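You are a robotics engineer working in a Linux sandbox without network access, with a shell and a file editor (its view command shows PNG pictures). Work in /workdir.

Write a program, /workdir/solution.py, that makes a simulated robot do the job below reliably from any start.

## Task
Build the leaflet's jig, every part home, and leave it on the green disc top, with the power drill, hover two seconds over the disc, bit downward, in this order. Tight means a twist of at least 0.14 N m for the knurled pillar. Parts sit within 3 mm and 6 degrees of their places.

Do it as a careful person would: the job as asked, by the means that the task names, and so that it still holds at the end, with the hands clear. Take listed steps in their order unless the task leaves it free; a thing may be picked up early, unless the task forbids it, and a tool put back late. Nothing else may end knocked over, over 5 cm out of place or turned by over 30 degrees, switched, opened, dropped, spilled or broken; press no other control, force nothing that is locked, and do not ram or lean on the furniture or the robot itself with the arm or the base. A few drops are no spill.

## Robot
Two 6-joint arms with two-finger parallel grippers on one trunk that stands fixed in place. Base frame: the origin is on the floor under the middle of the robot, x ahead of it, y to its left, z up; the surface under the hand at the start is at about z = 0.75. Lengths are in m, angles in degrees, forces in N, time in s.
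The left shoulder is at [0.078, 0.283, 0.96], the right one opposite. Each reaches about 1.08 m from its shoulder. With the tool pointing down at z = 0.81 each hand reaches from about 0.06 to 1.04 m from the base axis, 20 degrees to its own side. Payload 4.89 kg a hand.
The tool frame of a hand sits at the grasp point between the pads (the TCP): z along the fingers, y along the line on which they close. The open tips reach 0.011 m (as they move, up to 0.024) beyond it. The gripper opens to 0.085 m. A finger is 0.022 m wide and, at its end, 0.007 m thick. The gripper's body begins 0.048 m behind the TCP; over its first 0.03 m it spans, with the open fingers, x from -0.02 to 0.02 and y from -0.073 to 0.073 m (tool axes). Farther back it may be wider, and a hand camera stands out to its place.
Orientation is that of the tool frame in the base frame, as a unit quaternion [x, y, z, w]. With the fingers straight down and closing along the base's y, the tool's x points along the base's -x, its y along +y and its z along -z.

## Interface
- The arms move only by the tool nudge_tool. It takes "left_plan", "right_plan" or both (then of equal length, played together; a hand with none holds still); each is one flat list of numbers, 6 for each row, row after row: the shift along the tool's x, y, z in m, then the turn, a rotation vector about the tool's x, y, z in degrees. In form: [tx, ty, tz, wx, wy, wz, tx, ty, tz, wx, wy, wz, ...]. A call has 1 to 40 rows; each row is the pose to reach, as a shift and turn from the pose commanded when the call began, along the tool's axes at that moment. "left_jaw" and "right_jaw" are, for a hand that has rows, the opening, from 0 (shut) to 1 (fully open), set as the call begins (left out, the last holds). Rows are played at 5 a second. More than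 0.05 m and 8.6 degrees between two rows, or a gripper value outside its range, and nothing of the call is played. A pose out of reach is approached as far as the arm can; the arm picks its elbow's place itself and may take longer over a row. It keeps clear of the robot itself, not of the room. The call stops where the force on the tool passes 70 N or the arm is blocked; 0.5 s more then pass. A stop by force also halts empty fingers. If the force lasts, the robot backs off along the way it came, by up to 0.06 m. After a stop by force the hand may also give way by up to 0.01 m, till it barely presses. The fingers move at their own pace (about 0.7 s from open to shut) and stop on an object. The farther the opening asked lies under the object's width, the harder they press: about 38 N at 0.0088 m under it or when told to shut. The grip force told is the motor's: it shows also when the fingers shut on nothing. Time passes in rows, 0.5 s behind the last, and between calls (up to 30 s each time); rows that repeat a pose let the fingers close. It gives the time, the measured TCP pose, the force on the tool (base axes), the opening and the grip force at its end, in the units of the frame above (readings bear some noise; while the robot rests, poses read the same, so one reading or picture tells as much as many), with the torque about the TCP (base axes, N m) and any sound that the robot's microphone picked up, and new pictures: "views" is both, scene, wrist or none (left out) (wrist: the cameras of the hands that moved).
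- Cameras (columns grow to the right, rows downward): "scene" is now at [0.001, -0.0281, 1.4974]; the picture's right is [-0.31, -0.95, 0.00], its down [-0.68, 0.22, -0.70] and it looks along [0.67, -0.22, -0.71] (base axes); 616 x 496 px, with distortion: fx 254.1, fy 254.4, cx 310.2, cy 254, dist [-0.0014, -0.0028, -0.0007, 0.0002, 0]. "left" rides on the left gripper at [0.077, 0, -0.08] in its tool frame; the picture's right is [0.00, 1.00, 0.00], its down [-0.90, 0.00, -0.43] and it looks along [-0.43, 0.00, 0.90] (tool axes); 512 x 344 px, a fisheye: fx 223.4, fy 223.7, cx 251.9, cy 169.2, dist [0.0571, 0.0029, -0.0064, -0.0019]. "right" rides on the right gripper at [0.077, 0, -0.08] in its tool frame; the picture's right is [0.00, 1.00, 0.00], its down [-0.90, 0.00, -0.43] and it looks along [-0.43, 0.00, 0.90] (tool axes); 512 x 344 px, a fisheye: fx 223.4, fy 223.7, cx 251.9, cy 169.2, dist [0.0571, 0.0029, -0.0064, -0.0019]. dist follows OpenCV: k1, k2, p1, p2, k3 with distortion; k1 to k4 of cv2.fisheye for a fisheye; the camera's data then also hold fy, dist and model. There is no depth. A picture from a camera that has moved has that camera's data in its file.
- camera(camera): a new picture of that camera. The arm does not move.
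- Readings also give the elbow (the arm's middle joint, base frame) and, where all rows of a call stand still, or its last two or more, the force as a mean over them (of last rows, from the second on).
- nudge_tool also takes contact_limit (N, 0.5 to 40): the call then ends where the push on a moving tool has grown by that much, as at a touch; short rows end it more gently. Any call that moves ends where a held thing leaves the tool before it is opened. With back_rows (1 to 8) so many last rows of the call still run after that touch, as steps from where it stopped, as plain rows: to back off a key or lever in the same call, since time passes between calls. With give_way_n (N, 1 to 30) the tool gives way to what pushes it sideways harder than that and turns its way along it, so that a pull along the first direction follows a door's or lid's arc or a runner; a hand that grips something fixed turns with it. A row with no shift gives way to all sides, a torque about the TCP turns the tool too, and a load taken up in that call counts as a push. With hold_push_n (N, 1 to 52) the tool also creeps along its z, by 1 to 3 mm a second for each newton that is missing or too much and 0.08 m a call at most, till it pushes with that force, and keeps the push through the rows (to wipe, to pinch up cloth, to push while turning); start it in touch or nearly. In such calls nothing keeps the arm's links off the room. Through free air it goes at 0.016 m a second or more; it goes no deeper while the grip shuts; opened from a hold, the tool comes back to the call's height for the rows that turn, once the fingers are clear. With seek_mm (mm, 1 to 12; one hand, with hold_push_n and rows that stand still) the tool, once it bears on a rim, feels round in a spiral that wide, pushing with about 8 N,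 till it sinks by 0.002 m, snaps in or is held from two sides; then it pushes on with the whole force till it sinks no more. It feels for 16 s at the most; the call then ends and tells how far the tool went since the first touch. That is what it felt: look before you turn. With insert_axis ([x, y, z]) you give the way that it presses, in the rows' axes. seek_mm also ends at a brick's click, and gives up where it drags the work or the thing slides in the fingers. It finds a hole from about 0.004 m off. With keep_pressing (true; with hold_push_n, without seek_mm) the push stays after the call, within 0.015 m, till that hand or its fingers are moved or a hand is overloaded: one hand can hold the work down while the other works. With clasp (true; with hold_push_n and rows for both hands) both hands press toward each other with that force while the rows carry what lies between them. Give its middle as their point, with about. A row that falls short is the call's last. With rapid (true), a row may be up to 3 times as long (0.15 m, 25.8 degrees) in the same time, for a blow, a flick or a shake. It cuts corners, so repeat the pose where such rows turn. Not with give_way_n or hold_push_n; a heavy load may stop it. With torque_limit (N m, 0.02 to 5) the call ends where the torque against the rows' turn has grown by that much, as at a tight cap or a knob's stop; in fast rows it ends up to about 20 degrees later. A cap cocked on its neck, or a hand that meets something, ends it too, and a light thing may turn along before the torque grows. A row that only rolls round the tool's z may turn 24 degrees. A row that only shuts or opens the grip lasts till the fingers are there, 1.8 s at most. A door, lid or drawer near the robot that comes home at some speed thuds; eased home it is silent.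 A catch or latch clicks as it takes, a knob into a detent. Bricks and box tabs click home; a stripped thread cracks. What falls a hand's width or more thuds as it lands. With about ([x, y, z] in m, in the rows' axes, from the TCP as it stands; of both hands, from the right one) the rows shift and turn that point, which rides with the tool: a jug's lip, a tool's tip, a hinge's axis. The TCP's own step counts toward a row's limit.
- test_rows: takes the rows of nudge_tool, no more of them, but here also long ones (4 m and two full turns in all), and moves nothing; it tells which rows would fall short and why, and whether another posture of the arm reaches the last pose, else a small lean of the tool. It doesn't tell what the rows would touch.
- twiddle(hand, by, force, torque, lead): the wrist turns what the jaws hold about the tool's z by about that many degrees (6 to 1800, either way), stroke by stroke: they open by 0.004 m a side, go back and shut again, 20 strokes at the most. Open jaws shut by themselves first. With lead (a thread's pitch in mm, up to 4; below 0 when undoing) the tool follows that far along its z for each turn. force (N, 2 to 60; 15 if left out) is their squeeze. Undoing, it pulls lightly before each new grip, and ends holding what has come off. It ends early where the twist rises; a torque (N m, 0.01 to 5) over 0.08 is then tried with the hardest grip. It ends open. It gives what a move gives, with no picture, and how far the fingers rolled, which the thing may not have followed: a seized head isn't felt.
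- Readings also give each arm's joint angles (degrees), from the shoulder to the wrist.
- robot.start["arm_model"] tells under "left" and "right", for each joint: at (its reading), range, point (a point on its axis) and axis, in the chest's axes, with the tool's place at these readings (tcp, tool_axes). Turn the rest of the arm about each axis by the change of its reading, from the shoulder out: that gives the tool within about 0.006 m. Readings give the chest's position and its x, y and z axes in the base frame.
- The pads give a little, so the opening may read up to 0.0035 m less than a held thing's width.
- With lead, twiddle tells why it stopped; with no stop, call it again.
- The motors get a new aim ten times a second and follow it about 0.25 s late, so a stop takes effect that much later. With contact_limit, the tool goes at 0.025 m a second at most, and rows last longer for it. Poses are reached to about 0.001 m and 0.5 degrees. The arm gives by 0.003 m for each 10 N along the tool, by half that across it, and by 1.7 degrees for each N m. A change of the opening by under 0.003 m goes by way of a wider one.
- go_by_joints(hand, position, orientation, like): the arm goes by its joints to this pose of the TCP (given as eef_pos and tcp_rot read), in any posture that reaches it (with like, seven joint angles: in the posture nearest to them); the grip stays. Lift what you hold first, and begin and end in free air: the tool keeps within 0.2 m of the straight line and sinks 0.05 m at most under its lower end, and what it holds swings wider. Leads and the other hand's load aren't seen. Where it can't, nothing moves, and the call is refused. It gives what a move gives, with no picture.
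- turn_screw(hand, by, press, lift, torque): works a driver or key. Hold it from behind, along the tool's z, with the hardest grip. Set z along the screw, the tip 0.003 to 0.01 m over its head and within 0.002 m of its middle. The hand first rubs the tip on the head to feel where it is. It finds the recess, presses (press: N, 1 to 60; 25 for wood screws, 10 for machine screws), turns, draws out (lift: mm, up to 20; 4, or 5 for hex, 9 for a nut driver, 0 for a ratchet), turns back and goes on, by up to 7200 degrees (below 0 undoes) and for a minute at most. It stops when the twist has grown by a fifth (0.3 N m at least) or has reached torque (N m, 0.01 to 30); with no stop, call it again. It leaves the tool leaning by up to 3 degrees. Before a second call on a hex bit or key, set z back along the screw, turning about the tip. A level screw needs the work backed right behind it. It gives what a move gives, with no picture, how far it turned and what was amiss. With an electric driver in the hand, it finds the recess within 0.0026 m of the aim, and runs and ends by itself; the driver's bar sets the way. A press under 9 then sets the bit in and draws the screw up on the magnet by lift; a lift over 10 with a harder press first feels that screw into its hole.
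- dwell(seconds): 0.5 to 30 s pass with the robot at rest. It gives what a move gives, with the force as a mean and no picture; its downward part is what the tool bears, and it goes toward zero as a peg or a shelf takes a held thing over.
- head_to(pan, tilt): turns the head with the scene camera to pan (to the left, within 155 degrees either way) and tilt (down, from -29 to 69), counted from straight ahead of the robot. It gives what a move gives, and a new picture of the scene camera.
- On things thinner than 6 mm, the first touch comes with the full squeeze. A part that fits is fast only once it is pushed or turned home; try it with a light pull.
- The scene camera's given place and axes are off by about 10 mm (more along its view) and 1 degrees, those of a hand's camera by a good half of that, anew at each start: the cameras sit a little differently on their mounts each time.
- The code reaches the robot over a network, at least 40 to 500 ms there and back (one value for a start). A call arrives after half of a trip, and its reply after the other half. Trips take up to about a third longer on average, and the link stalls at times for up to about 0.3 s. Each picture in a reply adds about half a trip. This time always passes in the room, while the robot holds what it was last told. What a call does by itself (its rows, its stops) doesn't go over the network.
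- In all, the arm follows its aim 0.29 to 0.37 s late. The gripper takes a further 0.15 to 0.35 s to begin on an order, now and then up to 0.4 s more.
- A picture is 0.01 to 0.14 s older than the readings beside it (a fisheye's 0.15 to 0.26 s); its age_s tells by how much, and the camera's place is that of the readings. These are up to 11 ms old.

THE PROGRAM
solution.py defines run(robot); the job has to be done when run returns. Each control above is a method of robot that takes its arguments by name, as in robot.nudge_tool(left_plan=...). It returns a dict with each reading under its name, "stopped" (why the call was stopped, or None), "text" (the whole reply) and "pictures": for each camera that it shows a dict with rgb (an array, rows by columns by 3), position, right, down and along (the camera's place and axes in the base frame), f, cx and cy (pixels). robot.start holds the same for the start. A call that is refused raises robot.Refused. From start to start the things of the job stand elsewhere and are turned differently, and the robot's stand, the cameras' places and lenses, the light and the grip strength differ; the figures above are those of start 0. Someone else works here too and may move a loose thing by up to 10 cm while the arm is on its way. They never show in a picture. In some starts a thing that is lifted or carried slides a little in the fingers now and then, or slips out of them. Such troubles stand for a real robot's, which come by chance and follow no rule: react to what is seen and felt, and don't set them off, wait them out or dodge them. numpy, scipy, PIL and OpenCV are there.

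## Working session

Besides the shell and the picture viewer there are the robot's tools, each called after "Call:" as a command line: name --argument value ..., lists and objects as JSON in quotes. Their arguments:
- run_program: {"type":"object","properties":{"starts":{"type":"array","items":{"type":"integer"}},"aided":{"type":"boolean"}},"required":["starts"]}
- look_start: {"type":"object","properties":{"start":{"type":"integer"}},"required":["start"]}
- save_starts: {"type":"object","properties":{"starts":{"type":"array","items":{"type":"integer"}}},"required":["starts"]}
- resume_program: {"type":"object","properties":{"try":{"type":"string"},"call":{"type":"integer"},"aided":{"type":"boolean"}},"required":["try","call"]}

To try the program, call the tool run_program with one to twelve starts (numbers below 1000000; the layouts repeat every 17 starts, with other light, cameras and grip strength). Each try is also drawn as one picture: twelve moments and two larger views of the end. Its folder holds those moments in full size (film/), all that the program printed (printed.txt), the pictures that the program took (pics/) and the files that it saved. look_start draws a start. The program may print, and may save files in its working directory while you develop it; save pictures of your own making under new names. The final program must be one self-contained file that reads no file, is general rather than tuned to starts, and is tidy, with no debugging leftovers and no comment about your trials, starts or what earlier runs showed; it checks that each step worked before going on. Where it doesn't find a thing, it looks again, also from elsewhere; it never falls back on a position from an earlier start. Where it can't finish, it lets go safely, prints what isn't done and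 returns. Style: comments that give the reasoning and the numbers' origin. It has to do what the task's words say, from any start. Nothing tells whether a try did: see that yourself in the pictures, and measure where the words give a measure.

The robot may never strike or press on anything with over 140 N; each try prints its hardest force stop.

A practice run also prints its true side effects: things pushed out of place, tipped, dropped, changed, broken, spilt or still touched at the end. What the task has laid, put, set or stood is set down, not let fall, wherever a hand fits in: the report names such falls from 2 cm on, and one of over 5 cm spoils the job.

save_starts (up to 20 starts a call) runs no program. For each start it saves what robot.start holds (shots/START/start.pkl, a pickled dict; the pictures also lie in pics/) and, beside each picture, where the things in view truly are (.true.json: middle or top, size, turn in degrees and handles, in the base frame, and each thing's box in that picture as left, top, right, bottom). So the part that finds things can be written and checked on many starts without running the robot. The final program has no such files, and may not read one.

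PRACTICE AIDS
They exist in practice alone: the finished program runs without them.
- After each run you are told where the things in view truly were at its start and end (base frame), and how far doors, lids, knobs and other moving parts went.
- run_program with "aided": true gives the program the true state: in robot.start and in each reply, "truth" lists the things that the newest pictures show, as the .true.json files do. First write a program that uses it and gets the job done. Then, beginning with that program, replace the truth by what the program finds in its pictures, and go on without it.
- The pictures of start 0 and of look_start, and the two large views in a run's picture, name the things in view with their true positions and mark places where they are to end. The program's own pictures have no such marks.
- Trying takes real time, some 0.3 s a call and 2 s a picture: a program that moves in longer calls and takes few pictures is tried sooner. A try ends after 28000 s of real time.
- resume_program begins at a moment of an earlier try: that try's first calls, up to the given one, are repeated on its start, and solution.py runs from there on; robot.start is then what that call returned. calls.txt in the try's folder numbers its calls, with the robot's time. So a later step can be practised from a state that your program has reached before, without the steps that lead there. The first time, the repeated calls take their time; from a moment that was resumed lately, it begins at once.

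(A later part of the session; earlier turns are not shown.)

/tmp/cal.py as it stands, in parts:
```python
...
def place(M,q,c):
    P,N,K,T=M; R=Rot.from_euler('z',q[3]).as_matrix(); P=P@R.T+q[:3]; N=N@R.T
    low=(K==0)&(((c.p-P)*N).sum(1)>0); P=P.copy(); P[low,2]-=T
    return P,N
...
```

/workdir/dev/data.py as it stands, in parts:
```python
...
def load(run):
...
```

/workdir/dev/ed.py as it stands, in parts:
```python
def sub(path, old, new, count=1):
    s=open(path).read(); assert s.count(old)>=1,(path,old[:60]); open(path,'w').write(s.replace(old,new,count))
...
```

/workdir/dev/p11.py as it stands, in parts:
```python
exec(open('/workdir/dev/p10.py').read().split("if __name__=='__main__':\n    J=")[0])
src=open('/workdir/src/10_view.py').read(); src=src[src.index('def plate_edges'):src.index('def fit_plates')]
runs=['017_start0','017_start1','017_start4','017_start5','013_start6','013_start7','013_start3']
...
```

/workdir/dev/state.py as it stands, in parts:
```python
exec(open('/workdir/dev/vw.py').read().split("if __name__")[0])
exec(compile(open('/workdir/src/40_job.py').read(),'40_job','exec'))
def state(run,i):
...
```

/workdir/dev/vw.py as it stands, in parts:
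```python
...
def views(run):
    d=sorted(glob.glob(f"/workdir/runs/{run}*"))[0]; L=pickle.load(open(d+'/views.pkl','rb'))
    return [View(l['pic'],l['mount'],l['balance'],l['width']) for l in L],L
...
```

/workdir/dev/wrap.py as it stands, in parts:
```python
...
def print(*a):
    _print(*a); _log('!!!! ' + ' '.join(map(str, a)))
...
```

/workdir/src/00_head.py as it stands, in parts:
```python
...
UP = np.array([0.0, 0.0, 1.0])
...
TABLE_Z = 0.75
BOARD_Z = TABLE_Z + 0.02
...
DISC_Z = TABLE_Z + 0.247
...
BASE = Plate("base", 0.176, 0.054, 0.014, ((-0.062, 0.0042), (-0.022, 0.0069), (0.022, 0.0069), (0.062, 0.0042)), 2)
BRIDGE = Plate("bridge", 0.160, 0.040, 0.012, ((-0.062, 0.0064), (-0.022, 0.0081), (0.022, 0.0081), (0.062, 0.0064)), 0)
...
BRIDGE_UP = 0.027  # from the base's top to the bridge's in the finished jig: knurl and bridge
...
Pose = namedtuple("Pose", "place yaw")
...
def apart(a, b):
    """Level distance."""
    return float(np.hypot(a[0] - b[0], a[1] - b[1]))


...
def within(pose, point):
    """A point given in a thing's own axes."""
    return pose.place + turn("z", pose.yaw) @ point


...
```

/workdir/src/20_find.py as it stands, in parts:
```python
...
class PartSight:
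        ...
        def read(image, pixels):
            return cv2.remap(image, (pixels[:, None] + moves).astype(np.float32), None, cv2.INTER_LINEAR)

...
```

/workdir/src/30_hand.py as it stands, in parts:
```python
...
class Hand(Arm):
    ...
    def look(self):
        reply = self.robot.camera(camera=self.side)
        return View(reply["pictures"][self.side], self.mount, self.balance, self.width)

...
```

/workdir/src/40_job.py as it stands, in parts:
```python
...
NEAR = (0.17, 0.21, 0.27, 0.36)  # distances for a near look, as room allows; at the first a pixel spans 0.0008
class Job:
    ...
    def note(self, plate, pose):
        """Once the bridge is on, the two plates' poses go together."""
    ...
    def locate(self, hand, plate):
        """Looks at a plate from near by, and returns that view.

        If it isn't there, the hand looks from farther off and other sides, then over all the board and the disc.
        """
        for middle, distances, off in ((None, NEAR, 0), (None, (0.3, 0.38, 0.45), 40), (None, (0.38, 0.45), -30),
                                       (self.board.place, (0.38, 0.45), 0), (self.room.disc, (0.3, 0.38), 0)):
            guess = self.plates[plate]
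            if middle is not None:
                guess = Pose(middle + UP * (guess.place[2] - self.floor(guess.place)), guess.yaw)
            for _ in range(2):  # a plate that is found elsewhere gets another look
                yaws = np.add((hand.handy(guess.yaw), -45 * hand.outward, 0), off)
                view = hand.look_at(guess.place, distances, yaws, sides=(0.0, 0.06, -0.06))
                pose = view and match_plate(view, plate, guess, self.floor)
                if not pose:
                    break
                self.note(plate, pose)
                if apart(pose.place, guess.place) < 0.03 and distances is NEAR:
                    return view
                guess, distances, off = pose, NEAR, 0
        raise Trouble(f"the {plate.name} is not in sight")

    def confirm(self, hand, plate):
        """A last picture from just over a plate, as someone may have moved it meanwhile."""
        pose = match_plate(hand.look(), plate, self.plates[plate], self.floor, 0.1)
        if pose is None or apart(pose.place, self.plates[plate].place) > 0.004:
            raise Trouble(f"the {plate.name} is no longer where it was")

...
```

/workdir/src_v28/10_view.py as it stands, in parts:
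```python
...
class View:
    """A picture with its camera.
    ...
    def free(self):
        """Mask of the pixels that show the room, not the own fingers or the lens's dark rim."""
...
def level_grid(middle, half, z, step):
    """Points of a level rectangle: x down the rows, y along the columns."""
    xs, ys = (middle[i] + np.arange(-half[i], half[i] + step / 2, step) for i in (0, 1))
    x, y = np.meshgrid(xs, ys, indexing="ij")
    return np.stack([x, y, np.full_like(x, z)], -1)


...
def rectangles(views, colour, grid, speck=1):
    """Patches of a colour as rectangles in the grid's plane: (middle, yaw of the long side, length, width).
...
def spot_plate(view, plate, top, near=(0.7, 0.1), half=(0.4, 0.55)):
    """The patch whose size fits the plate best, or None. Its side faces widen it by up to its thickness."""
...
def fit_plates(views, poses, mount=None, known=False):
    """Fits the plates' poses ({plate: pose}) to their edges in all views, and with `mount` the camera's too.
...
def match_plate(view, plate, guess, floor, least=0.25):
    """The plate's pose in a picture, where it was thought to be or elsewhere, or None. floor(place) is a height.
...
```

Call:
run_program --starts '[136,146,141,128,133,139]' --aided true

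```text
start 136: the program ran to its end; ended at 854 s after 395 calls; force stops 0; side effects: none; picture: runs/044_start136/film.png
truly, at the start (base frame, m): green disc top top [0.735, -0.425, 0.997], turned -1.0 degrees; jig base middle [0.715, 0.26, 0.777], turned -90.0 degrees; jig bridge middle [0.632, 0.26, 0.776], turned -90.0 degrees; knurled pillar middle [0.555, 0.355, 0.78], turned 0.0 degrees; drill bush middle [0.521, 0.032, 0.762], turned 64.0 degrees; knurled pillar middle [0.463, 0.342, 0.771], turned 148.0 degrees; drill bush middle [0.448, 0.207, 0.762], turned -125.0 degrees; power drill middle [0.861, 0.141, 0.888], turned 173.0 degrees; round green disc middle [0.736, -0.425, 0.888], turned -1.0 degrees
truly, at the end (base frame, m): green disc top top [0.735, -0.425, 0.997], turned -1.0 degrees; jig base middle [0.704, 0.319, 0.777], turned -91.0 degrees; jig bridge middle [0.704, 0.319, 0.804], turned -91.0 degrees; knurled pillar middle [0.705, 0.381, 0.794], turned 40.0 degrees; drill bush middle [0.521, 0.032, 0.762], turned 64.0 degrees; knurled pillar middle [0.703, 0.257, 0.794], turned 119.0 degrees; drill bush middle [0.448, 0.207, 0.762], turned -125.0 degrees; power drill middle [0.861, 0.141, 0.888], turned 173.0 degrees; round green disc middle [0.736, -0.425, 0.888], turned -1.0 degrees
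truly, parts that move: drill chuck turns from 0 (shut) to 360 (open) degrees: 0 at the start, 0 to 0 on the way, 0 at the end; drill torque collar turns from 0 (shut) to 240 (open) degrees: 240 at the start, 240 to 240 on the way, 240 at the end; drill speed switch slides from 0 (shut) to 12 (open) mm: 0 at the start, 0 to 0 on the way, 0 at the end; drill trigger slides from 0 (shut) to 9 (open) mm: -0 at the start, -0 to -0 on the way, -0 at the end; battery release button turns from 0 (shut) to 12 (open) degrees: -0 at the start, -0 to -0 on the way, -0 at the end; drill direction switch slides from -5 (shut) to 5 (open) mm: 5 at the start, 5 to 5 on the way, 5 at the end
fit pillar: the pillar 2 did not go in
CASE (0.036, 0.008, 0)
inject there is no room to grip the bridge
CASE (0.034, -0.004, 2)
fit bridge: there is no room to grip the bridge
CASE (0.011, -0.004, 2)
fit bridge: there is no room to grip the bridge
fit bridge: the bridge lay face down

start 146: the program ran to its end; ended at 832 s after 367 calls; force stops 0; side effects: none; picture: runs/044_start146/film.png
truly, at the start (base frame, m): green disc top top [0.764, -0.382, 0.997], turned 1.0 degrees; jig base middle [0.765, 0.26, 0.777], turned -90.0 degrees; jig bridge middle [0.682, 0.26, 0.776], turned -90.0 degrees; knurled pillar middle [0.514, 0.24, 0.771], turned 105.0 degrees; drill bush middle [0.529, 0.07, 0.762], turned -48.0 degrees; knurled pillar middle [0.605, 0.295, 0.78], turned 0.0 degrees; drill bush middle [0.505, 0.356, 0.762], turned 32.0 degrees; power drill middle [0.951, 0.043, 0.888], turned 161.0 degrees; round green disc middle [0.764, -0.382, 0.888], turned 1.0 degrees
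truly, at the end (base frame, m): green disc top top [0.764, -0.382, 0.997], turned 1.0 degrees; jig base middle [0.758, 0.264, 0.777], turned -98.0 degrees; jig bridge middle [0.757, 0.263, 0.804], turned -98.0 degrees; knurled pillar middle [0.749, 0.203, 0.794], turned 66.0 degrees; drill bush middle [0.529, 0.07, 0.762], turned -48.0 degrees; knurled pillar middle [0.766, 0.325, 0.794], turned 31.0 degrees; drill bush middle [0.505, 0.356, 0.762], turned 32.0 degrees; power drill middle [0.951, 0.043, 0.888], turned 161.0 degrees; round green disc middle [0.764, -0.382, 0.888], turned 1.0 degrees
truly, parts that move: drill chuck turns from 0 (shut) to 360 (open) degrees: 0 at the start, 0 to 0 on the way, 0 at the end; drill torque collar turns from 0 (shut) to 240 (open) degrees: 240 at the start, 240 to 240 on the way, 240 at the end; drill speed switch slides from 0 (shut) to 12 (open) mm: 0 at the start, 0 to 0 on the way, 0 at the end; drill trigger slides from 0 (shut) to 9 (open) mm: -0 at the start, -0 to -0 on the way, -0 at the end; battery release button turns from 0 (shut) to 12 (open) degrees: -0 at the start, -0 to -0 on the way, -0 at the end; drill direction switch slides from -5 (shut) to 5 (open) mm: 5 at the start, 5 to 5 on the way, 5 at the end
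CASE (0.032, -0.002, 1)
fit bridge: there is no room to grip the bridge
CASE (0.03, -0.001, 0)
fit bridge: there is no room to grip the bridge
CASE (0.01, -0.002, 1)
fit bridge: there is no room to grip the bridge
fit bridge: the bridge lay face down

start 141: the program ran to its end; ended at 899 s after 366 calls; force stops 0; side effects: none; picture: runs/044_start141/film.png
truly, at the start (base frame, m): green disc top top [0.878, -0.462, 0.997], turned 2.0 degrees; jig base middle [0.865, 0.21, 0.777], turned -90.0 degrees; jig bridge middle [0.782, 0.21, 0.776], turned -90.0 degrees; knurled pillar middle [0.596, 0.313, 0.771], turned 152.0 degrees; drill bush middle [0.636, 0.18, 0.762], turned -162.0 degrees; knurled pillar middle [0.705, 0.245, 0.78], turned 0.0 degrees; drill bush middle [0.71, 0.033, 0.762], turned 155.0 degrees; power drill middle [1.03, -0.005, 0.888], turned 148.0 degrees; round green disc middle [0.878, -0.462, 0.888], turned 2.0 degrees
truly, at the end (base frame, m): green disc top top [0.878, -0.462, 0.997], turned 2.0 degrees; jig base middle [0.858, 0.258, 0.777], turned -108.0 degrees; jig bridge middle [0.858, 0.257, 0.804], turned -108.0 degrees; knurled pillar middle [0.839, 0.199, 0.794], turned 100.0 degrees; drill bush middle [0.636, 0.18, 0.762], turned -162.0 degrees; knurled pillar middle [0.877, 0.317, 0.794], turned 22.0 degrees; drill bush middle [0.71, 0.033, 0.762], turned 155.0 degrees; power drill middle [1.03, -0.005, 0.888], turned 148.0 degrees; round green disc middle [0.878, -0.462, 0.888], turned 2.0 degrees
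truly, parts that move: drill chuck turns from 0 (shut) to 360 (open) degrees: 0 at the start, 0 to 0 on the way, 0 at the end; drill torque collar turns from 0 (shut) to 240 (open) degrees: 240 at the start, 240 to 240 on the way, 240 at the end; drill speed switch slides from 0 (shut) to 12 (open) mm: 0 at the start, 0 to 0 on the way, 0 at the end; drill trigger slides from 0 (shut) to 9 (open) mm: -0 at the start, -0 to -0 on the way, -0 at the end; battery release button turns from 0 (shut) to 12 (open) degrees: -0 at the start, -0 to -0 on the way, -0 at the end; drill direction switch slides from -5 (shut) to 5 (open) mm: 5 at the start, 5 to 5 on the way, 5 at the end
CASE (0.046, -0.004, 3)
inject there is no room to grip the bridge
CASE (0.021, -0.008, -2)
fit bridge: the bridge is no longer where it was
fit bridge: the bridge lay face down
fit bridge: the bridge is no longer where it was
CASE (0.018, 0.003, 0)
fit bridge: the bridge lay face down

start 128: the program ran to its end; ended at 820 s after 375 calls; force stops 0; side effects: none; picture: runs/044_start128/film.png
truly, at the start (base frame, m): green disc top top [0.775, -0.36, 0.997], turned 3.0 degrees; jig base middle [0.765, 0.26, 0.777], turned -90.0 degrees; jig bridge middle [0.682, 0.26, 0.776], turned -90.0 degrees; knurled pillar middle [0.605, 0.355, 0.78], turned 0.0 degrees; drill bush middle [0.546, 0.061, 0.762], turned -2.0 degrees; knurled pillar middle [0.605, 0.295, 0.78], turned 0.0 degrees; drill bush middle [0.505, 0.187, 0.762], turned -106.0 degrees; power drill middle [0.956, 0.083, 0.888], turned -164.0 degrees; round green disc middle [0.775, -0.36, 0.888], turned 3.0 degrees
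truly, at the end (base frame, m): green disc top top [0.775, -0.36, 0.997], turned 3.0 degrees; jig base middle [0.746, 0.258, 0.777], turned -103.0 degrees; jig bridge middle [0.747, 0.258, 0.804], turned -103.0 degrees; knurled pillar middle [0.732, 0.198, 0.794], turned -46.0 degrees; drill bush middle [0.546, 0.061, 0.762], turned -2.0 degrees; knurled pillar middle [0.76, 0.319, 0.794], turned 85.0 degrees; drill bush middle [0.505, 0.187, 0.762], turned -106.0 degrees; power drill middle [0.956, 0.083, 0.888], turned -164.0 degrees; round green disc middle [0.775, -0.36, 0.888], turned 3.0 degrees
truly, parts that move: drill chuck turns from 0 (shut) to 360 (open) degrees: 0 at the start, 0 to 0 on the way, 0 at the end; drill torque collar turns from 0 (shut) to 240 (open) degrees: 240 at the start, 240 to 240 on the way, 240 at the end; drill speed switch slides from 0 (shut) to 12 (open) mm: 0 at the start, 0 to 0 on the way, 0 at the end; battery release button turns from 0 (shut) to 12 (open) degrees: -0 at the start, -0 to -0 on the way, -0 at the end; drill trigger slides from 0 (shut) to 9 (open) mm: -0 at the start, -0 to -0 on the way, -0 at the end; drill direction switch slides from -5 (shut) to 5 (open) mm: 5 at the start, 5 to 5 on the way, 5 at the end
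CASE (0.045, 0.001, 3)
fit bridge: there is no room to grip the bridge
CASE (0.031, -0.001, -2)
fit bridge: the bridge lay face down
CASE (0.018, -0.01, 2)
fit bridge: there is no room to grip the bridge
fit bridge: the bridge lay face down

start 133: the program ran to its end; ended at 448 s after 225 calls; force stops 0; side effects: none; picture: runs/044_start133/film.png
truly, at the start (base frame, m): green disc top top [0.831, -0.414, 0.997], turned 0.0 degrees; jig base middle [0.815, 0.26, 0.777], turned -90.0 degrees; jig bridge middle [0.732, 0.26, 0.776], turned -90.0 degrees; knurled pillar middle [0.655, 0.355, 0.78], turned 0.0 degrees; drill bush middle [0.573, 0.27, 0.762], turned 156.0 degrees; knurled pillar middle [0.655, 0.295, 0.78], turned 0.0 degrees; drill bush middle [0.581, 0.127, 0.762], turned 143.0 degrees; power drill middle [0.856, 0.017, 0.888], turned 147.0 degrees; round green disc middle [0.832, -0.414, 0.888], turned 0.0 degrees
truly, at the end (base frame, m): green disc top top [0.831, -0.414, 0.997], turned 0.0 degrees; jig base middle [0.813, 0.262, 0.777], turned -95.0 degrees; jig bridge middle [0.655, 0.303, 0.776], turned -84.0 degrees; knurled pillar middle [0.807, 0.2, 0.794], turned -40.0 degrees; drill bush middle [0.573, 0.27, 0.762], turned 156.0 degrees; knurled pillar middle [0.819, 0.323, 0.794], turned 95.0 degrees; drill bush middle [0.581, 0.127, 0.762], turned 143.0 degrees; power drill middle [0.856, 0.017, 0.888], turned 147.0 degrees; round green disc middle [0.832, -0.414, 0.888], turned 0.0 degrees
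truly, parts that move: drill chuck turns from 0 (shut) to 360 (open) degrees: 0 at the start, 0 to 0 on the way, 0 at the end; drill torque collar turns from 0 (shut) to 240 (open) degrees: 240 at the start, 240 to 240 on the way, 240 at the end; drill speed switch slides from 0 (shut) to 12 (open) mm: 0 at the start, 0 to 0 on the way, 0 at the end; drill trigger slides from 0 (shut) to 9 (open) mm: -0 at the start, -0 to -0 on the way, -0 at the end; battery release button turns from 0 (shut) to 12 (open) degrees: -0 at the start, -0 to -0 on the way, -0 at the end; drill direction switch slides from -5 (shut) to 5 (open) mm: 5 at the start, 5 to 5 on the way, 5 at the end
CASE (0.038, -0.0, -2)
inject the bridge is no longer where it was
fit bridge: the bridge is no longer where it was
fit bridge: the bridge is no longer where it was
fit bridge: the bridge is no longer where it was
fit bridge: the bridge is no longer where it was
fit bridge: the bridge is no longer where it was
FAILED

start 139: the program ran to its end; ended at 687 s after 351 calls; force stops 0; side effects: none; picture: runs/044_start139/film.png
truly, at the start (base frame, m): green disc top top [0.754, -0.404, 0.997], turned 2.0 degrees; jig base middle [0.765, 0.26, 0.777], turned -90.0 degrees; jig bridge middle [0.682, 0.26, 0.776], turned -90.0 degrees; knurled pillar middle [0.526, 0.236, 0.771], turned -79.0 degrees; drill bush middle [0.605, 0.225, 0.77], turned 0.0 degrees; knurled pillar middle [0.505, 0.09, 0.771], turned 124.0 degrees; drill bush middle [0.516, 0.313, 0.762], turned 115.0 degrees; power drill middle [0.851, 0.038, 0.888], turned 151.0 degrees; round green disc middle [0.755, -0.404, 0.888], turned 2.0 degrees
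truly, at the end (base frame, m): green disc top top [0.754, -0.404, 0.997], turned 2.0 degrees; jig base middle [0.759, 0.279, 0.777], turned -95.0 degrees; jig bridge middle [0.654, 0.31, 0.776], turned 111.0 degrees; knurled pillar middle [0.764, 0.341, 0.794], turned -21.0 degrees; drill bush middle [0.605, 0.229, 0.77], turned 0.0 degrees; knurled pillar middle [0.753, 0.217, 0.794], turned 89.0 degrees; drill bush middle [0.516, 0.313, 0.762], turned 115.0 degrees; power drill middle [0.851, 0.038, 0.888], turned 151.0 degrees; round green disc middle [0.755, -0.404, 0.888], turned 2.0 degrees
truly, parts that move: drill chuck turns from 0 (shut) to 360 (open) degrees: 0 at the start, 0 to 0 on the way, 0 at the end; drill torque collar turns from 0 (shut) to 240 (open) degrees: 240 at the start, 240 to 240 on the way, 240 at the end; drill speed switch slides from 0 (shut) to 12 (open) mm: 0 at the start, 0 to 0 on the way, 0 at the end; drill trigger slides from 0 (shut) to 9 (open) mm: -0 at the start, -0 to -0 on the way, -0 at the end; battery release button turns from 0 (shut) to 12 (open) degrees: -0 at the start, -0 to -0 on the way, -0 at the end; drill direction switch slides from -5 (shut) to 5 (open) mm: 5 at the start, 5 to 5 on the way, 5 at the end
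fit pillar: the pillar 1 slipped out of the fingers
CASE (0.034, -0.008, 3)
fit bridge: there is no room to grip the bridge
CASE (0.02, 0.005, 0)
fit bridge: the bridge lay face down
fit bridge: the bridge is no longer where it was
fit bridge: the bridge is no longer where it was
fit bridge: the bridge is no longer where it was
fit bridge: the bridge is no longer where it was
FAILED
```

```bash
cd /workdir && cp old/solution_040.py solution.py; grep -n -E "view|match_plate|!!!!|TRUE jig bridge" runs/044_start133/log.txt | tail -42 | cut -c1-170; echo; grep -n -E "view|match_plate|!!!!|TRUE jig bridge" runs/044_start139/log.txt | tail -16 | cut -c1-170; sed -n 110,244p src/10_view.py
```

```text
242:!!!! fit bridge: the bridge is no longer where it was
245:      view 33 fit_bridge/bridge_is_on/look_at
246:      match_plate None [0.0, 0.0, 0.0, 0.12]
248:      view 34 fit_bridge/locate/look_at
249:      match_plate [0.8139, 0.2629, 0.784] -95.5 [0.62, 0.4, 0.37, 0.42]
251:      view 35 fit_bridge/take_plate/free_bridge/spot_bridge/look_at
253:      view 36 fit_bridge/take_plate/locate/look_at
254:      match_plate [0.6572, 0.28, 0.782] -84.2 [0.35, 0.26, 0.3, 0.36]
257:      view 37 fit_bridge/take_plate/confirm
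258:      match_plate [0.655, 0.3036, 0.782] -84.2 [0.36, 0.26, 0.35, 0.82]
259:!!!! fit bridge: the bridge is no longer where it was
262:      view 38 fit_bridge/bridge_is_on/look_at
263:      match_plate None [0.0, 0.0, 0.0, 0.09]
265:      view 39 fit_bridge/locate/look_at
266:      match_plate [0.8136, 0.2627, 0.784] -95.5 [0.58, 0.39, 0.35, 0.44]
268:      view 40 fit_bridge/take_plate/free_bridge/spot_bridge/look_at
270:      view 41 fit_bridge/take_plate/locate/look_at
271:      match_plate [0.6578, 0.28, 0.782] -84.1 [0.34, 0.24, 0.3, 0.34]
274:      view 42 fit_bridge/take_plate/confirm
275:      match_plate [0.6552, 0.3035, 0.782] -84.2 [0.37, 0.25, 0.36, 0.82]
276:!!!! fit bridge: the bridge is no longer where it was
279:      view 43 fit_bridge/bridge_is_on/look_at
280:      match_plate None [0.0, 0.0, 0.0, 0.07]
282:      view 44 fit_bridge/locate/look_at
283:      match_plate [0.8136, 0.2627, 0.784] -95.5 [0.61, 0.39, 0.37, 0.61]
285:      view 45 fit_bridge/take_plate/free_bridge/spot_bridge/look_at
287:      view 46 fit_bridge/take_plate/locate/look_at
288:      match_plate [0.6574, 0.28, 0.782] -84.2 [0.36, 0.26, 0.3, 0.36]
291:      view 47 fit_bridge/take_plate/confirm
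292:      match_plate [0.6549, 0.3036, 0.782] -84.2 [0.36, 0.25, 0.36, 0.83]
293:!!!! fit bridge: the bridge is no longer where it was
296:      view 48 fit_bridge/bridge_is_on/look_at
297:      match_plate None [0.0, 0.0, 0.0, 0.07]
299:      view 49 fit_bridge/locate/look_at
300:      match_plate [0.8136, 0.2627, 0.784] -95.6 [0.61, 0.39, 0.37, 0.4]
302:      view 50 fit_bridge/take_plate/free_bridge/spot_bridge/look_at
304:      view 51 fit_bridge/take_plate/locate/look_at
305:      match_plate [0.6572, 0.2799, 0.782] -84.2 [0.36, 0.24, 0.29, 0.34]
308:      view 52 fit_bridge/take_plate/confirm
309:      match_plate [0.6551, 0.3037, 0.782] -84.2 [0.36, 0.26, 0.37, 0.82]
310:!!!! fit bridge: the bridge is no longer where it was
311:!!!! FAILED

458:      view 68 fit_bridge/take_plate/locate/look_at
459:      match_plate [0.6576, 0.2976, 0.782] -69.4 [0.36, 0.25, 0.33, 0.43]
462:      view 69 fit_bridge/take_plate/confirm
463:      match_plate [0.6522, 0.3114, 0.782] -69.4 [0.36, 0.24, 0.38, 0.87]
464:!!!! fit bridge: the bridge is no longer where it was
467:      view 70 fit_bridge/bridge_is_on/look_at
468:      match_plate None [0.0, 0.0, 0.0, 0.05]
470:      view 71 fit_bridge/locate/look_at
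471:      match_plate [0.7576, 0.2795, 0.784] -94.9 [0.61, 0.39, 0.36, 0.61]
473:      view 72 fit_bridge/take_plate/free_bridge/spot_bridge/look_at
475:      view 73 fit_bridge/take_plate/locate/look_at
476:      match_plate [0.6576, 0.2976, 0.782] -69.4 [0.36, 0.25, 0.33, 0.42]
479:      view 74 fit_bridge/take_plate/confirm
480:      match_plate [0.6522, 0.3111, 0.782] -69.4 [0.37, 0.26, 0.36, 0.85]
481:!!!! fit bridge: the bridge is no longer where it was
482:!!!! FAILED
    found = []
    for outline in cv2.findContours(mask, cv2.RETR_EXTERNAL, cv2.CHAIN_APPROX_SIMPLE)[0]:
        corners = cv2.boxPoints(cv2.minAreaRect(outline))[:, ::-1] * step + grid[0, 0, :2]
        short, long = sorted((corners[1] - corners[0], corners[2] - corners[1]), key=np.linalg.norm)
        found.append((at(corners.mean(0), grid[0, 0, 2]), bearing(long),
                      np.linalg.norm(long) + step, np.linalg.norm(short) + step))
    return found


# ---------------------------------------------------------------- the two plates

def spot_plate(view, plate, top, near=(0.7, 0.1), half=(0.4, 0.55)):
    """The patch whose size fits the plate best, or None. Its side faces widen it by up to its thickness."""
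    best, least = None, 1.0
    grid = level_grid(near, half, top - plate.thick / 3, 0.002)
    for middle, yaw, length, width in rectangles([view], plate.name, grid):
        miss = max(abs(length - plate.length - 0.004) / 0.03, abs(width - plate.width - 0.006) / 0.022)
        if miss < least:
            best, least = Pose(at(middle, top), yaw), miss
    return best


def plate_outline(plate):
    """Points on the top face's edges and holes, their normals out of the material, and which lie on holes."""
    rows = []
    for side in (-1, 1):  # the last 0.01 of each side is rounded
        rows += [(u, side * plate.width / 2, 0, side, 0) for u in np.linspace(-1, 1, 31) * (plate.length / 2 - 0.01)]
        rows += [(side * plate.length / 2, v, side, 0, 0) for v in np.linspace(-1, 1, 13) * (plate.width / 2 - 0.009)]
    for u, radius in plate.holes:
        rows += [(u + radius * c, radius * s, -c, -s, 1) for c, s, _ in map(heading, range(0, 360, 20))]
    rows = np.array(rows)
    flat = np.zeros((len(rows), 1))
    return np.hstack([rows[:, :2], flat]), np.hstack([rows[:, 2:4], flat]), rows[:, 4] > 0


def plate_edges(view, plate, pose, reach):
    """Seeks the outline up to `reach` pixels from where it should be.

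    Returns the found points in the plate's frame, their pixels, their pixel normals, and which lie on holes.
    """
    local, normals, on_hole = plate_outline(plate)
    axes = turn("z", pose.yaw)
    normals = normals @ axes.T
    # Where a side face shows, the plate's colour ends at that face's lower edge.
    facing = ((view.place - pose.place - local @ axes.T) * normals).sum(1) > 0
    local[facing & ~on_hole, 2] = -plate.thick
    points = local @ axes.T + pose.place
    pixels = view.project(points)
    across = (view.project(points + 1e-4 * np.cross(UP, normals)) - pixels) @ np.array([[0, -1], [1, 0]])
    across *= np.sign(((view.project(points + 1e-4 * normals) - pixels) * across).sum(1))[:, None]
    across /= np.linalg.norm(across, axis=1, keepdims=True) + 1e-12
    steps = np.arange(-reach - 2, reach + 2.01, 0.25)
    rgb, seen = view.sample(pixels=pixels[:, None] + across[:, None] * steps[:, None])
    # A hole is dark in the plate's bright channel. At the outline the plate's colour ends, whatever lies behind.
    own = rgb[..., plate.channel]
    signal = np.where(on_hole[:, None], -own, (rgb.sum(-1) - own) / 2 - 0.8 * own)
    slope = ndimage.gaussian_filter1d(signal, 2.5, axis=1, order=1) * 4
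    rows = np.arange(len(local))
    peak = slope[:, 8:-8].argmax(1) + 8
    before, top, after = (slope[rows, peak + i] for i in (-1, 0, 1))
    offset = steps[peak] + 0.125 * (before - after) / np.minimum(before - 2 * top + after, -1e-6)
    good = (top > 4) & (abs(offset) < reach - 0.3) & seen.all(1) & is_colour(plate.name, rgb[rows, peak - 8])
    return local[good], (pixels + across * offset[:, None])[good], across[good], on_hole[good]


def fit_plates(views, poses, mount=None, known=False):
    """Fits the plates' poses ({plate: pose}) to their edges in all views, and with `mount` the camera's too.

    Heights stay as given. Poses that are `known` from the other hand move only a little: the two arms' readings
    differ by about 0.002. Returns the poses, the mount and the share of the outlines found within half a pixel.
    """
    plates, count = list(poses), 3 * len(poses)
    start = np.concatenate([np.append(poses[p].place[:2], poses[p].yaw) for p in plates] + [[0.0]]
                           + ([] if mount is None else [mount]))
    # The unknown after the poses: blur and glare let the bright board grow into the plates by part of a pixel.
    # `doubt` is how far each unknown may be off; it steadies the fit where the pictures say little.
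    doubt = np.array(([0.0007, 0.0007, 0.15] if known else [0.02, 0.02, 20]) * len(plates) + [0.3]
                     + [0.003] * (len(start) - count - 1))
    x = start.copy()

    def pose_of(x, i):
        return Pose(at(x[3 * i:], poses[plates[i]].place[2]), x[3 * i + 2])

    def misses(x):
        if mount is not None:
            for view in views:
                view.correct(x[count + 1:])
        out = []
        for view, i, (local, pixels, across, on_hole) in edges:
            place, yaw = pose_of(x, i)
            off = view.project(local @ turn("z", yaw).T + place) - pixels
            out.append((off * across).sum(1) + x[count] * ~on_hole)
        return np.concatenate(out)

    for reach in (6, 3, 2) if mount is None else (8, 5, 3, 2):
        edges = [(view, i, plate_edges(view, p, pose_of(x, i), reach)) for view in views for i, p in enumerate(plates)]
        for _ in range(4):  # Gauss-Newton; Cauchy weights drop the edges that belong to something else
            now = misses(x)
            weight = 1 / np.hypot(1, now / max(0.3, reach / 5))
            jacobian = np.stack([(misses(x + d) - now) / 1e-6 for d in np.eye(len(x)) * 1e-6], 1)
            x = x - np.linalg.lstsq(np.vstack([jacobian * weight[:, None], np.diag(1 / doubt)]),
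                                    np.append(now * weight, (x - start) / doubt), rcond=None)[0]
    share = (abs(misses(x)) < 0.5).sum() / (len(edges) * len(plate_outline(BASE)[0]))
    return {p: pose_of(x, i) for i, p in enumerate(plates)}, x[count + 1:], share


def match_plate(view, plate, guess, floor, least=0.25):
    """The plate's pose in a picture, where it was thought to be or elsewhere, or None. floor(place) is a height.

    Slid by the pitch of its holes a plate still fits in part, so those places are tried as well. Where its
    ends are hidden they fit equally, so the place where it was counts for a quarter more.
    """
    starts = [Pose(within(guess, (slide, 0, 0)), guess.yaw) for slide in (0, 0.042, -0.042)]
    for height in (TABLE_Z, BOARD_Z, DISC_Z):
        spot = spot_plate(view, plate, guess.place[2] - floor(guess.place) + height, guess.place, (0.25, 0.25))
        starts += [spot] if spot and floor(spot.place) == height else []
    fits = [fit_plates([view], {plate: start}) for start in starts]
    poses, _, share = max(fits, key=lambda fit: fit[2] * (1.25 if fit is fits[0] else 1))
    place, yaw = poses[plate]
    return Pose(place, guess.yaw + wrap(yaw - guess.yaw, 180)) if share > least else None


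def mottling(view, pose):
    """The faint pattern of the bridge's paint, as a unit vector: all that tells its faces and its ends apart."""
    local = level_grid((0, 0), (BRIDGE.length / 2 - 0.006, BRIDGE.width / 2 - 0.004), 0, 0.001)
    rgb, seen = view.sample(local @ turn("z", pose.yaw).T + pose.place)
    seen &= is_colour("bridge", rgb)
    for u, radius in BRIDGE.holes:
        seen &= np.hypot(local[..., 0] - u, local[..., 1]) > radius + 0.003
    # Its spots are 0.01 to 0.02 wide: what is finer is grain, what is coarser is shading.
    light = np.log(rgb.sum(-1) + 4) * seen
    fine, coarse = (ndimage.gaussian_filter(light, steps) / (ndimage.gaussian_filter(seen * 1.0, steps) + 1e-6)
                    for steps in (1.5, 8))
    pattern = ((fine - coarse) * seen).ravel()
    return unit(np.clip(pattern, -2 * pattern.std(), 2 * pattern.std()) + 1e-9)
```

```bash
cd /workdir && cat dev/vw.py; grep -n -E "view|match_plate|!!!!|TRUE jig bridge" runs/044_start133/log.txt | sed -n 1,200p | grep -n -B12 -A3 "inject" | cut -c1-150; cat > dev/q56.py <<'E'
exec(open('/workdir/dev/vw.py').read().split("if __name__")[0])
ims=[]
for run,ns in (('044_start133',(36,37)),('044_start139',(68,69))):
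    V=pickle.load(open(f'/workdir/runs/{run}/views.pkl','rb'))
    for n in ns:
        e=V[n]; v=View(e['pic'],e['mount'],e['balance'],e['width'])
        grid=level_grid((0.655,0.3),(0.25,0.25),0.778,0.002)
        print(run,n,np.round(v.place,3),[(np.round(m[:2],3),round(y),round(l,3),round(w,3)) for m,y,l,w in rectangles([v],'bridge',grid) if l>0.03])
        im=e['pic']['rgb'][...,::-1].copy(); im[v.free()==0]//=2; ims.append(im)
cv2.imwrite('/workdir/pics/m.png',np.vstack([np.hstack(ims[:2]),np.hstack(ims[2:])]))
E
python3 dev/q56.py
```

```text
exec(open('/workdir/dev/data.py').read())
def views(run):
    d=sorted(glob.glob(f"/workdir/runs/{run}*"))[0]; L=pickle.load(open(d+'/views.pkl','rb'))
    return [View(l['pic'],l['mount'],l['balance'],l['width']) for l in L],L
def bgr(v): return v.raw[...,::-1].astype(np.uint8)
if __name__=='__main__' and len(sys.argv)>2:
    V,L=views(sys.argv[1]); idx=[int(a) for a in sys.argv[4:]]
    mont([bgr(V[i]) for i in idx],'/workdir/pics/m.png',int(sys.argv[2]),float(sys.argv[3]))
33-142:      view 21 fit_pillar/take_part/find_part/inspect/look_at
34-145:      view 22 fit_pillar/take_part/approach_part
35-153:      view 23 fit_pillar/confirm
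36-155:      match_plate [0.8124, 0.2635, 0.784] -93.7 [0.46, 0.19, 0.26, 0.46]
37-204:!!!! CASE (0.038, -0.0, -2)
38-207:      view 24 locate/look_at
39-211:      match_plate [0.8133, 0.2627, 0.784] -95.5 [0.6, 0.41, 0.35, 0.6]
40-213:      view 25 take_plate/locate/look_at
41-214:      match_plate [0.7347, 0.2623, 0.782] -90.3 [0.88, 0.36, 0.36, 0.88]
42-217:      view 26 take_plate/confirm
43-218:        TRUE jig bridge [0.663, 0.298, 0.776] yaw -86.0 tilt 0
44-219:      match_plate [0.6937, 0.2831, 0.782] -89.3 [0.0, 0.0, 0.0, 0.48]
45:220:!!!! inject the bridge is no longer where it was
46-224:      view 27 fit_bridge/bridge_is_on/look_at
47-225:        TRUE jig bridge [0.655, 0.303, 0.776] yaw -84.0 tilt 0
48-226:      match_plate None [0.0, 0.0, 0.0, 0.08]
044_start133 36 [0.654 0.308 0.944] [(array([0.656, 0.289]), 96, np.float64(0.139), np.float64(0.043))]
044_start133 37 [0.649 0.354 0.917] [(array([0.655, 0.302]), 96, np.float64(0.166), np.float64(0.043))]
044_start139 68 [0.644 0.322 0.952] [(array([0.655, 0.303]), 111, np.float64(0.15), np.float64(0.043))]
044_start139 69 [0.627 0.367 0.924] [(array([0.653, 0.309]), 111, np.float64(0.167), np.float64(0.044))]
```

View /workdir/pics/m.png

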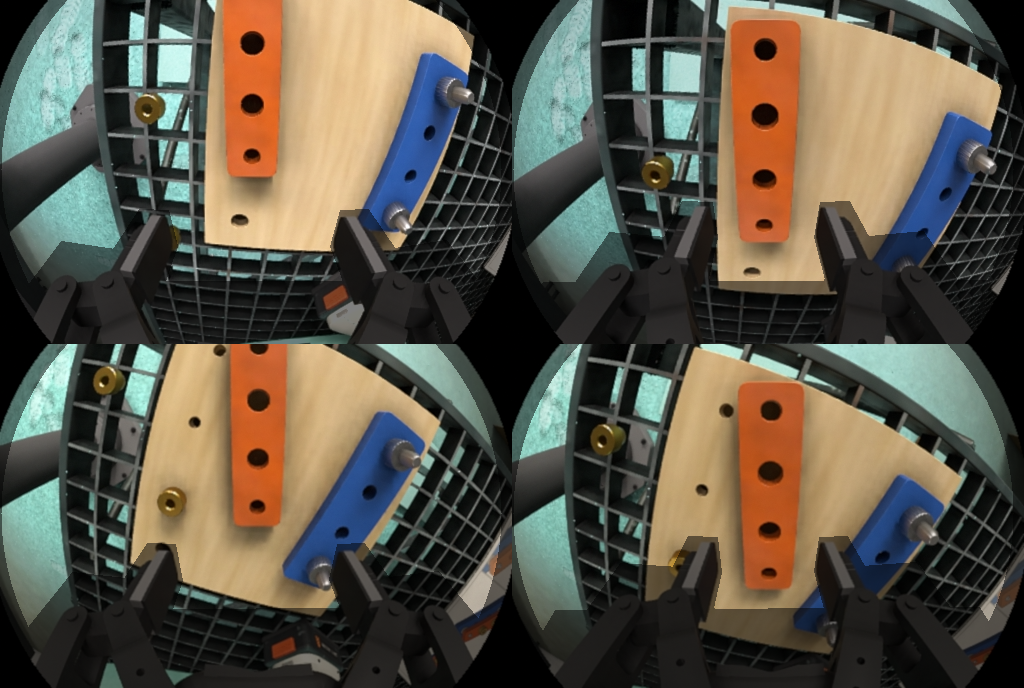

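```bash
cd /workdir && cat > /tmp/e.py <<'E'
import sys; sys.path.insert(0,'/workdir/dev')
from ed import sub
sub('/workdir/src/10_view.py','''    Slid by the pitch of its holes a plate still fits in part, so those places are tried as well. Where its
    ends are hidden they fit equally, so the place where it was counts for a quarter more.
    """
    starts = [Pose(within(guess, (slide, 0, 0)), guess.yaw) for slide in (0, 0.042, -0.042)]
    for height in (TABLE_Z, BOARD_Z, DISC_Z):
        spot = spot_plate(view, plate, guess.place[2] - floor(guess.place) + height, guess.place, (0.25, 0.25))
        starts += [spot] if spot and floor(spot.place) == height else []
    fits = [fit_plates([view], {plate: start}) for start in starts]
''','''    Slid along its length a plate still fits in part, so such places are tried as well: up to the pitch of its
    holes, in steps that the fit can bridge. Where its ends are hidden they fit equally, so the place where it was
    counts for a quarter more.
    """
    starts = [guess]
    for height in (TABLE_Z, BOARD_Z, DISC_Z):
        spot = spot_plate(view, plate, guess.place[2] - floor(guess.place) + height, guess.place, (0.25, 0.25))
        starts += [spot] if spot and floor(spot.place) == height else []
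    fits = [fit_plates([view], {plate: start}) for start in starts]
    best = max(fits, key=lambda fit: fit[2])[0][plate]
    fits += [fit_plates([view], {plate: Pose(within(best, (slide, 0, 0)), best.yaw)})
             for slide in np.linspace(-0.042, 0.042, 13)]
''')
sub('/workdir/src/40_job.py','''            for _ in range(2):  # a plate that is found elsewhere gets another look''','''            for _ in range(3):  # a plate that is found elsewhere may reach out of the picture, so it gets another look''')
sub('/workdir/src/40_job.py','''if apart(pose.place, guess.place) < 0.03 and distances is NEAR:''','''if apart(pose.place, guess.place) < 0.015 and distances is NEAR:''')
sub('/workdir/src/40_job.py','''        pose = match_plate(hand.look(), plate, self.plates[plate], self.floor, 0.1)
        if pose is None or apart(pose.place, self.plates[plate].place) > 0.004:
''','''        view, known = hand.look(), self.plates[plate]
        pose = match_plate(view, plate, known, self.floor, 0.1)  # what the hand holds hides much of the outline
        if pose is None or apart(pose.place, known.place) > 0.004:
            self.note(plate, match_plate(view, plate, known, self.floor) or known)
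''')
E
python3 /tmp/e.py; ls runs/*/views.pkl | wc -l; ls runs/*/views.pkl | tr '\n' ' '
cat > dev/q57.py <<'E'
# old against new match_plate on saved views; the guess is the logged result, as it is and slid
exec(open('/workdir/dev/vw.py').read().split("if __name__")[0])
import re,collections
new=match_plate
src=open('/workdir/src_v28/10_view.py').read(); exec(src[src.index('def match_plate'):src.index('def mottling')]); old=match_plate
rng=np.random.default_rng(0); S=collections.Counter(); T=[]
for f in sorted(glob.glob('/workdir/runs/*/views.pkl'))[-int(sys.argv[1]):]:
    d=os.path.dirname(f); V,L=views(os.path.basename(d)); n=None; base=None
    for line in open(d+'/log.txt'):
        if m:=re.match(r'\s+view (\d+) (\S+)',line): n,who=int(m[1]),m[2]
        m=re.match(r'\s+match_plate (None|\[.*?\] \S+)',line)
        if not m: continue
        floor=lambda p: DISC_Z if p[1]<-0.12 else BOARD_Z
        kind='confirm' if 'confirm' in who else 'is_on' if 'is_on' in who else 'locate'; least={'confirm':0.1,'is_on':0.55,'locate':0.25}[kind]
        if m[1]=='None':
            if kind=='is_on' and base:
                r=new(V[n],BRIDGE,Pose(base.place+UP*BRIDGE_UP,base.yaw),floor,0.45); S['not on',r is None]+=1
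                if r: print('near false on',d,n,new(V[n],BRIDGE,Pose(base.place+UP*BRIDGE_UP,base.yaw),floor,0.55))
            continue
        p=Pose(np.array(eval(m[1].rsplit(' ',1)[0])),float(m[1].rsplit(' ',1)[1]))
        h=round(p.place[2]-floor(p.place),3); plate=BASE if h==0.014 else BRIDGE
        if plate is BASE: base=p
        t=time.time(); r=new(V[n],plate,p,floor,least); T.append(time.time()-t)
        ok=bool(r) and apart(r.place,p.place)<0.001; S[kind,'same',ok]+=1
        if not ok: print(os.path.basename(d),n,who,p,r); continue
        g=Pose(within(p,(rng.choice((-1,1))*rng.uniform(0.006,0.035),rng.uniform(-0.002,0.002),0)),p.yaw)
        for name,fn in (('old',old),('new',new)):
            r=fn(V[n],plate,g,floor,least); S[kind,name,bool(r) and apart(r.place,p.place)<0.0015]+=1
for k in sorted(S,key=str): print(k,S[k])
print(np.mean(T),max(T))
E
time python3 dev/q57.py 14
```

```text
98
runs/009_start1/views.pkl runs/010_start1/views.pkl runs/011_start1/views.pkl runs/012_start0/views.pkl runs/012_start1/views.pkl runs/012_start6/views.pkl runs/013_start2/views.pkl runs/013_start3/views.pkl runs/013_start4/views.pkl runs/013_start5/views.pkl runs/013_start6/views.pkl runs/013_start7/views.pkl runs/014_start7/views.pkl runs/016_start10/views.pkl runs/016_start11/views.pkl runs/016_start8/views.pkl runs/016_start9/views.pkl runs/017_start4/views.pkl runs/017_start5/views.pkl runs/018_start0/views.pkl runs/018_start1/views.pkl runs/019_start24/views.pkl runs/019_start25/views.pkl runs/019_start31/views.pkl runs/019_start36/views.pkl runs/019_start38/views.pkl runs/019_start5/views.pkl runs/020_start25/views.pkl runs/021_start12/views.pkl runs/021_start31/views.pkl runs/021_start38/views.pkl runs/021_start5/views.pkl runs/022_start13/views.pkl runs/022_start14/views.pkl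 runs/022_start15/views.pkl runs/022_start16/views.pkl runs/022_start35/views.pkl runs/022_start41/views.pkl runs/022_start42/views.pkl runs/023_start37/views.pkl runs/023_start40/views.pkl runs/023_start48/views.pkl runs/024_start40/views.pkl runs/024_start48/views.pkl runs/025_start37/views.pkl runs/025_start40/views.pkl runs/025_start48/views.pkl runs/026_start43/views.pkl runs/026_start45/views.pkl runs/026_start53/views.pkl runs/026_start54/views.pkl runs/026_start55/views.pkl runs/026_start57/views.pkl runs/027_start44/views.pkl runs/027_start46/views.pkl runs/027_start47/views.pkl runs/027_start50/views.pkl runs/027_start52/views.pkl runs/027_start58/views.pkl runs/028_start45/views.pkl runs/028_start50/views.pkl runs/028_start58/views.pkl runs/030_start60/views.pkl runs/030_start61/views.pkl runs/030_start62/views.pkl runs/030_start63/views.pkl runs/030_start65/views.pkl runs/031_start66/views.pkl runs/031_start67/views.pkl runs/031_start71/views.pkl runs/031_start72/views.pkl runs/032_start78/views.pkl runs/032_start79/views.pkl runs/032_start81/views.pkl runs/032_start82/views.pkl runs/032_start83/views.pkl runs/032_start84/views.pkl runs/032_start85/views.pkl runs/032_start86/views.pkl runs/032_start88/views.pkl runs/032_start93/views.pkl runs/033_start61/views.pkl runs/033_start63/views.pkl runs/033_start67/views.pkl runs/033_start80/views.pkl runs/033_start85/views.pkl runs/039_start124/views.pkl runs/039_start125/views.pkl runs/039_start128/views.pkl runs/039_start134/views.pkl runs/041_start141/views.pkl runs/042_start141/views.pkl runs/044_start128/views.pkl runs/044_start133/views.pkl runs/044_start136/views.pkl runs/044_start139/views.pkl runs/044_start141/views.pkl runs/044_start146/views.pkl 042_start141 45 fit_bridge/take_plate/locate/look_at Pose(place=array([0.8144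, 0.27  , 0.782 ]), yaw=-112.4) None
042_start141 62 fit_bridge/take_plate/locate/look_at Pose(place=array([0.8156, 0.2679, 0.782 ]), yaw=67.1) Pose(place=array([0.8165, 0.2702, 0.782 ]), yaw=np.float64(67.21278823137229))
042_start141 68 fit_bridge/take_plate/locate/look_at Pose(place=array([0.7917, 0.2144, 0.782 ]), yaw=67.4) Pose(place=array([0.7993, 0.2329, 0.782 ]), yaw=np.float64(67.55547887979725))
042_start141 80 fit_bridge/confirm Pose(place=array([0.8603, 0.2618, 0.784 ]), yaw=-111.6) Pose(place=array([0.8618, 0.2657, 0.784 ]), yaw=np.float64(-111.56592464151407))
042_start141 116 fit_bridge/take_plate/locate/look_at Pose(place=array([0.8157, 0.2755, 0.782 ]), yaw=68.7) Pose(place=array([0.8162, 0.2764, 0.782 ]), yaw=np.float64(68.57345827432877))
042_start141 130 fit_bridge/take_plate/locate/look_at Pose(place=array([0.8075, 0.2608, 0.782 ]), yaw=68.1) Pose(place=array([0.8164, 0.2834, 0.782 ]), yaw=np.float64(67.98045458938215))
042_start141 149 fit_bridge/take_plate/locate/look_at Pose(place=array([0.8119, 0.276 , 0.782 ]), yaw=68.4) Pose(place=array([0.8147, 0.2837, 0.782 ]), yaw=np.float64(68.35805176982744))
042_start141 155 fit_bridge/take_plate/locate/look_at Pose(place=array([0.8112, 0.2743, 0.782 ]), yaw=68.5) Pose(place=array([0.814 , 0.2813, 0.782 ]), yaw=np.float64(68.42060057637055))
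042_start141 197 fit_bridge/take_plate/locate/look_at Pose(place=array([0.8166, 0.2592, 0.782 ]), yaw=68.9) Pose(place=array([0.8174, 0.2612, 0.782 ]), yaw=np.float64(68.82992351631357))
042_start141 208 fit_bridge/take_plate/locate/look_at Pose(place=array([0.8144, 0.2547, 0.782 ]), yaw=68.9) Pose(place=array([0.8159, 0.2583, 0.782 ]), yaw=np.float64(68.82392884250251))
042_start141 234 fit_bridge/take_plate/locate/look_at Pose(place=array([0.8153, 0.2573, 0.782 ]), yaw=68.6) Pose(place=array([0.8165, 0.2601, 0.782 ]), yaw=np.float64(68.57772414953247))
042_start141 271 fit_bridge/take_plate/locate/look_at Pose(place=array([0.8108, 0.2529, 0.782 ]), yaw=68.1) Pose(place=array([0.8137, 0.2604, 0.782 ]), yaw=np.float64(68.10724909634152))
044_start128 29 fit_bridge/take_plate/locate/look_at Pose(place=array([0.7034, 0.2651, 0.782 ]), yaw=-99.3) Pose(place=array([0.7037, 0.2668, 0.782 ]), yaw=np.float64(-99.14280258669257))
044_start128 61 fit_bridge/take_plate/locate/look_at Pose(place=array([0.6082, 0.306 , 0.782 ]), yaw=-90.0) Pose(place=array([0.6082, 0.3086, 0.782 ]), yaw=np.float64(-89.97999278977623))
044_start133 30 fit_bridge/take_plate/locate/look_at Pose(place=array([0.6576, 0.2801, 0.782 ]), yaw=-84.1) Pose(place=array([0.6553, 0.3038, 0.782 ]), yaw=np.float64(-84.18289619846999))
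044_start133 31 fit_bridge/take_plate/locate/look_at Pose(place=array([0.6574, 0.2803, 0.782 ]), yaw=-84.2) Pose(place=array([0.655, 0.304, 0.782]), yaw=np.float64(-84.24288376355553))
044_start133 36 fit_bridge/take_plate/locate/look_at Pose(place=array([0.6572, 0.28  , 0.782 ]), yaw=-84.2) Pose(place=array([0.6548, 0.3037, 0.782 ]), yaw=np.float64(-84.1465446921027))
044_start133 41 fit_bridge/take_plate/locate/look_at Pose(place=array([0.6578, 0.28  , 0.782 ]), yaw=-84.1) Pose(place=array([0.6554, 0.3039, 0.782 ]), yaw=np.float64(-84.12179299521164))
044_start133 46 fit_bridge/take_plate/locate/look_at Pose(place=array([0.6574, 0.28  , 0.782 ]), yaw=-84.2) Pose(place=array([0.655 , 0.3038, 0.782 ]), yaw=np.float64(-84.15932713161929))
044_start133 51 fit_bridge/take_plate/locate/look_at Pose(place=array([0.6572, 0.2799, 0.782 ]), yaw=-84.2) Pose(place=array([0.6547, 0.3036, 0.782 ]), yaw=np.float64(-84.15832844106427))
044_start136 50 fit_bridge/take_plate/locate/look_at Pose(place=array([0.6649, 0.3264, 0.782 ]), yaw=-90.4) Pose(place=array([0.6649, 0.3252, 0.782 ]), yaw=np.float64(-90.46617432946817))
044_start139 58 fit_bridge/take_plate/locate/look_at Pose(place=array([0.6574, 0.298 , 0.782 ]), yaw=-69.4) Pose(place=array([0.6523, 0.3117, 0.782 ]), yaw=np.float64(-69.39718360003795))
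044_start139 63 fit_bridge/take_plate/locate/look_at Pose(place=array([0.6574, 0.2979, 0.782 ]), yaw=-69.4) Pose(place=array([0.6523, 0.3114, 0.782 ]), yaw=np.float64(-69.36125534275013))
044_start139 68 fit_bridge/take_plate/locate/look_at Pose(place=array([0.6576, 0.2976, 0.782 ]), yaw=-69.4) Pose(place=array([0.6524, 0.3113, 0.782 ]), yaw=np.float64(-69.35993577813))
044_start139 73 fit_bridge/take_plate/locate/look_at Pose(place=array([0.6576, 0.2976, 0.782 ]), yaw=-69.4) Pose(place=array([0.6523, 0.3115, 0.782 ]), yaw=np.float64(-69.3733179772033))
044_start141 40 fit_bridge/take_plate/confirm Pose(place=array([0.7564, 0.2669, 0.782 ]), yaw=-98.7) Pose(place=array([0.7557, 0.2559, 0.782 ]), yaw=np.float64(-99.44373129565021))
044_start141 49 fit_bridge/take_plate/locate/look_at Pose(place=array([0.7142, 0.2531, 0.782 ]), yaw=-72.1) Pose(place=array([0.7118, 0.2604, 0.782 ]), yaw=np.float64(-72.15068075035279))
('confirm', 'new', False) 1
('confirm', 'new', True) 129
('confirm', 'old', False) 51
('confirm', 'old', True) 79
('confirm', 'same', False) 2
('confirm', 'same', True) 130
('is_on', 'new', True) 25
('is_on', 'old', True) 25
('is_on', 'same', True) 25
('locate', 'new', False) 9
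('locate', 'new', True) 300
('locate', 'old', False) 44
('locate', 'old', True) 265
('locate', 'same', False) 25
('locate', 'same', True) 309
('not on', True) 74
0.1791540848019167 0.30448031425476074
real	3m35.655s
user	3m32.704s
sys	0m2.333s
```

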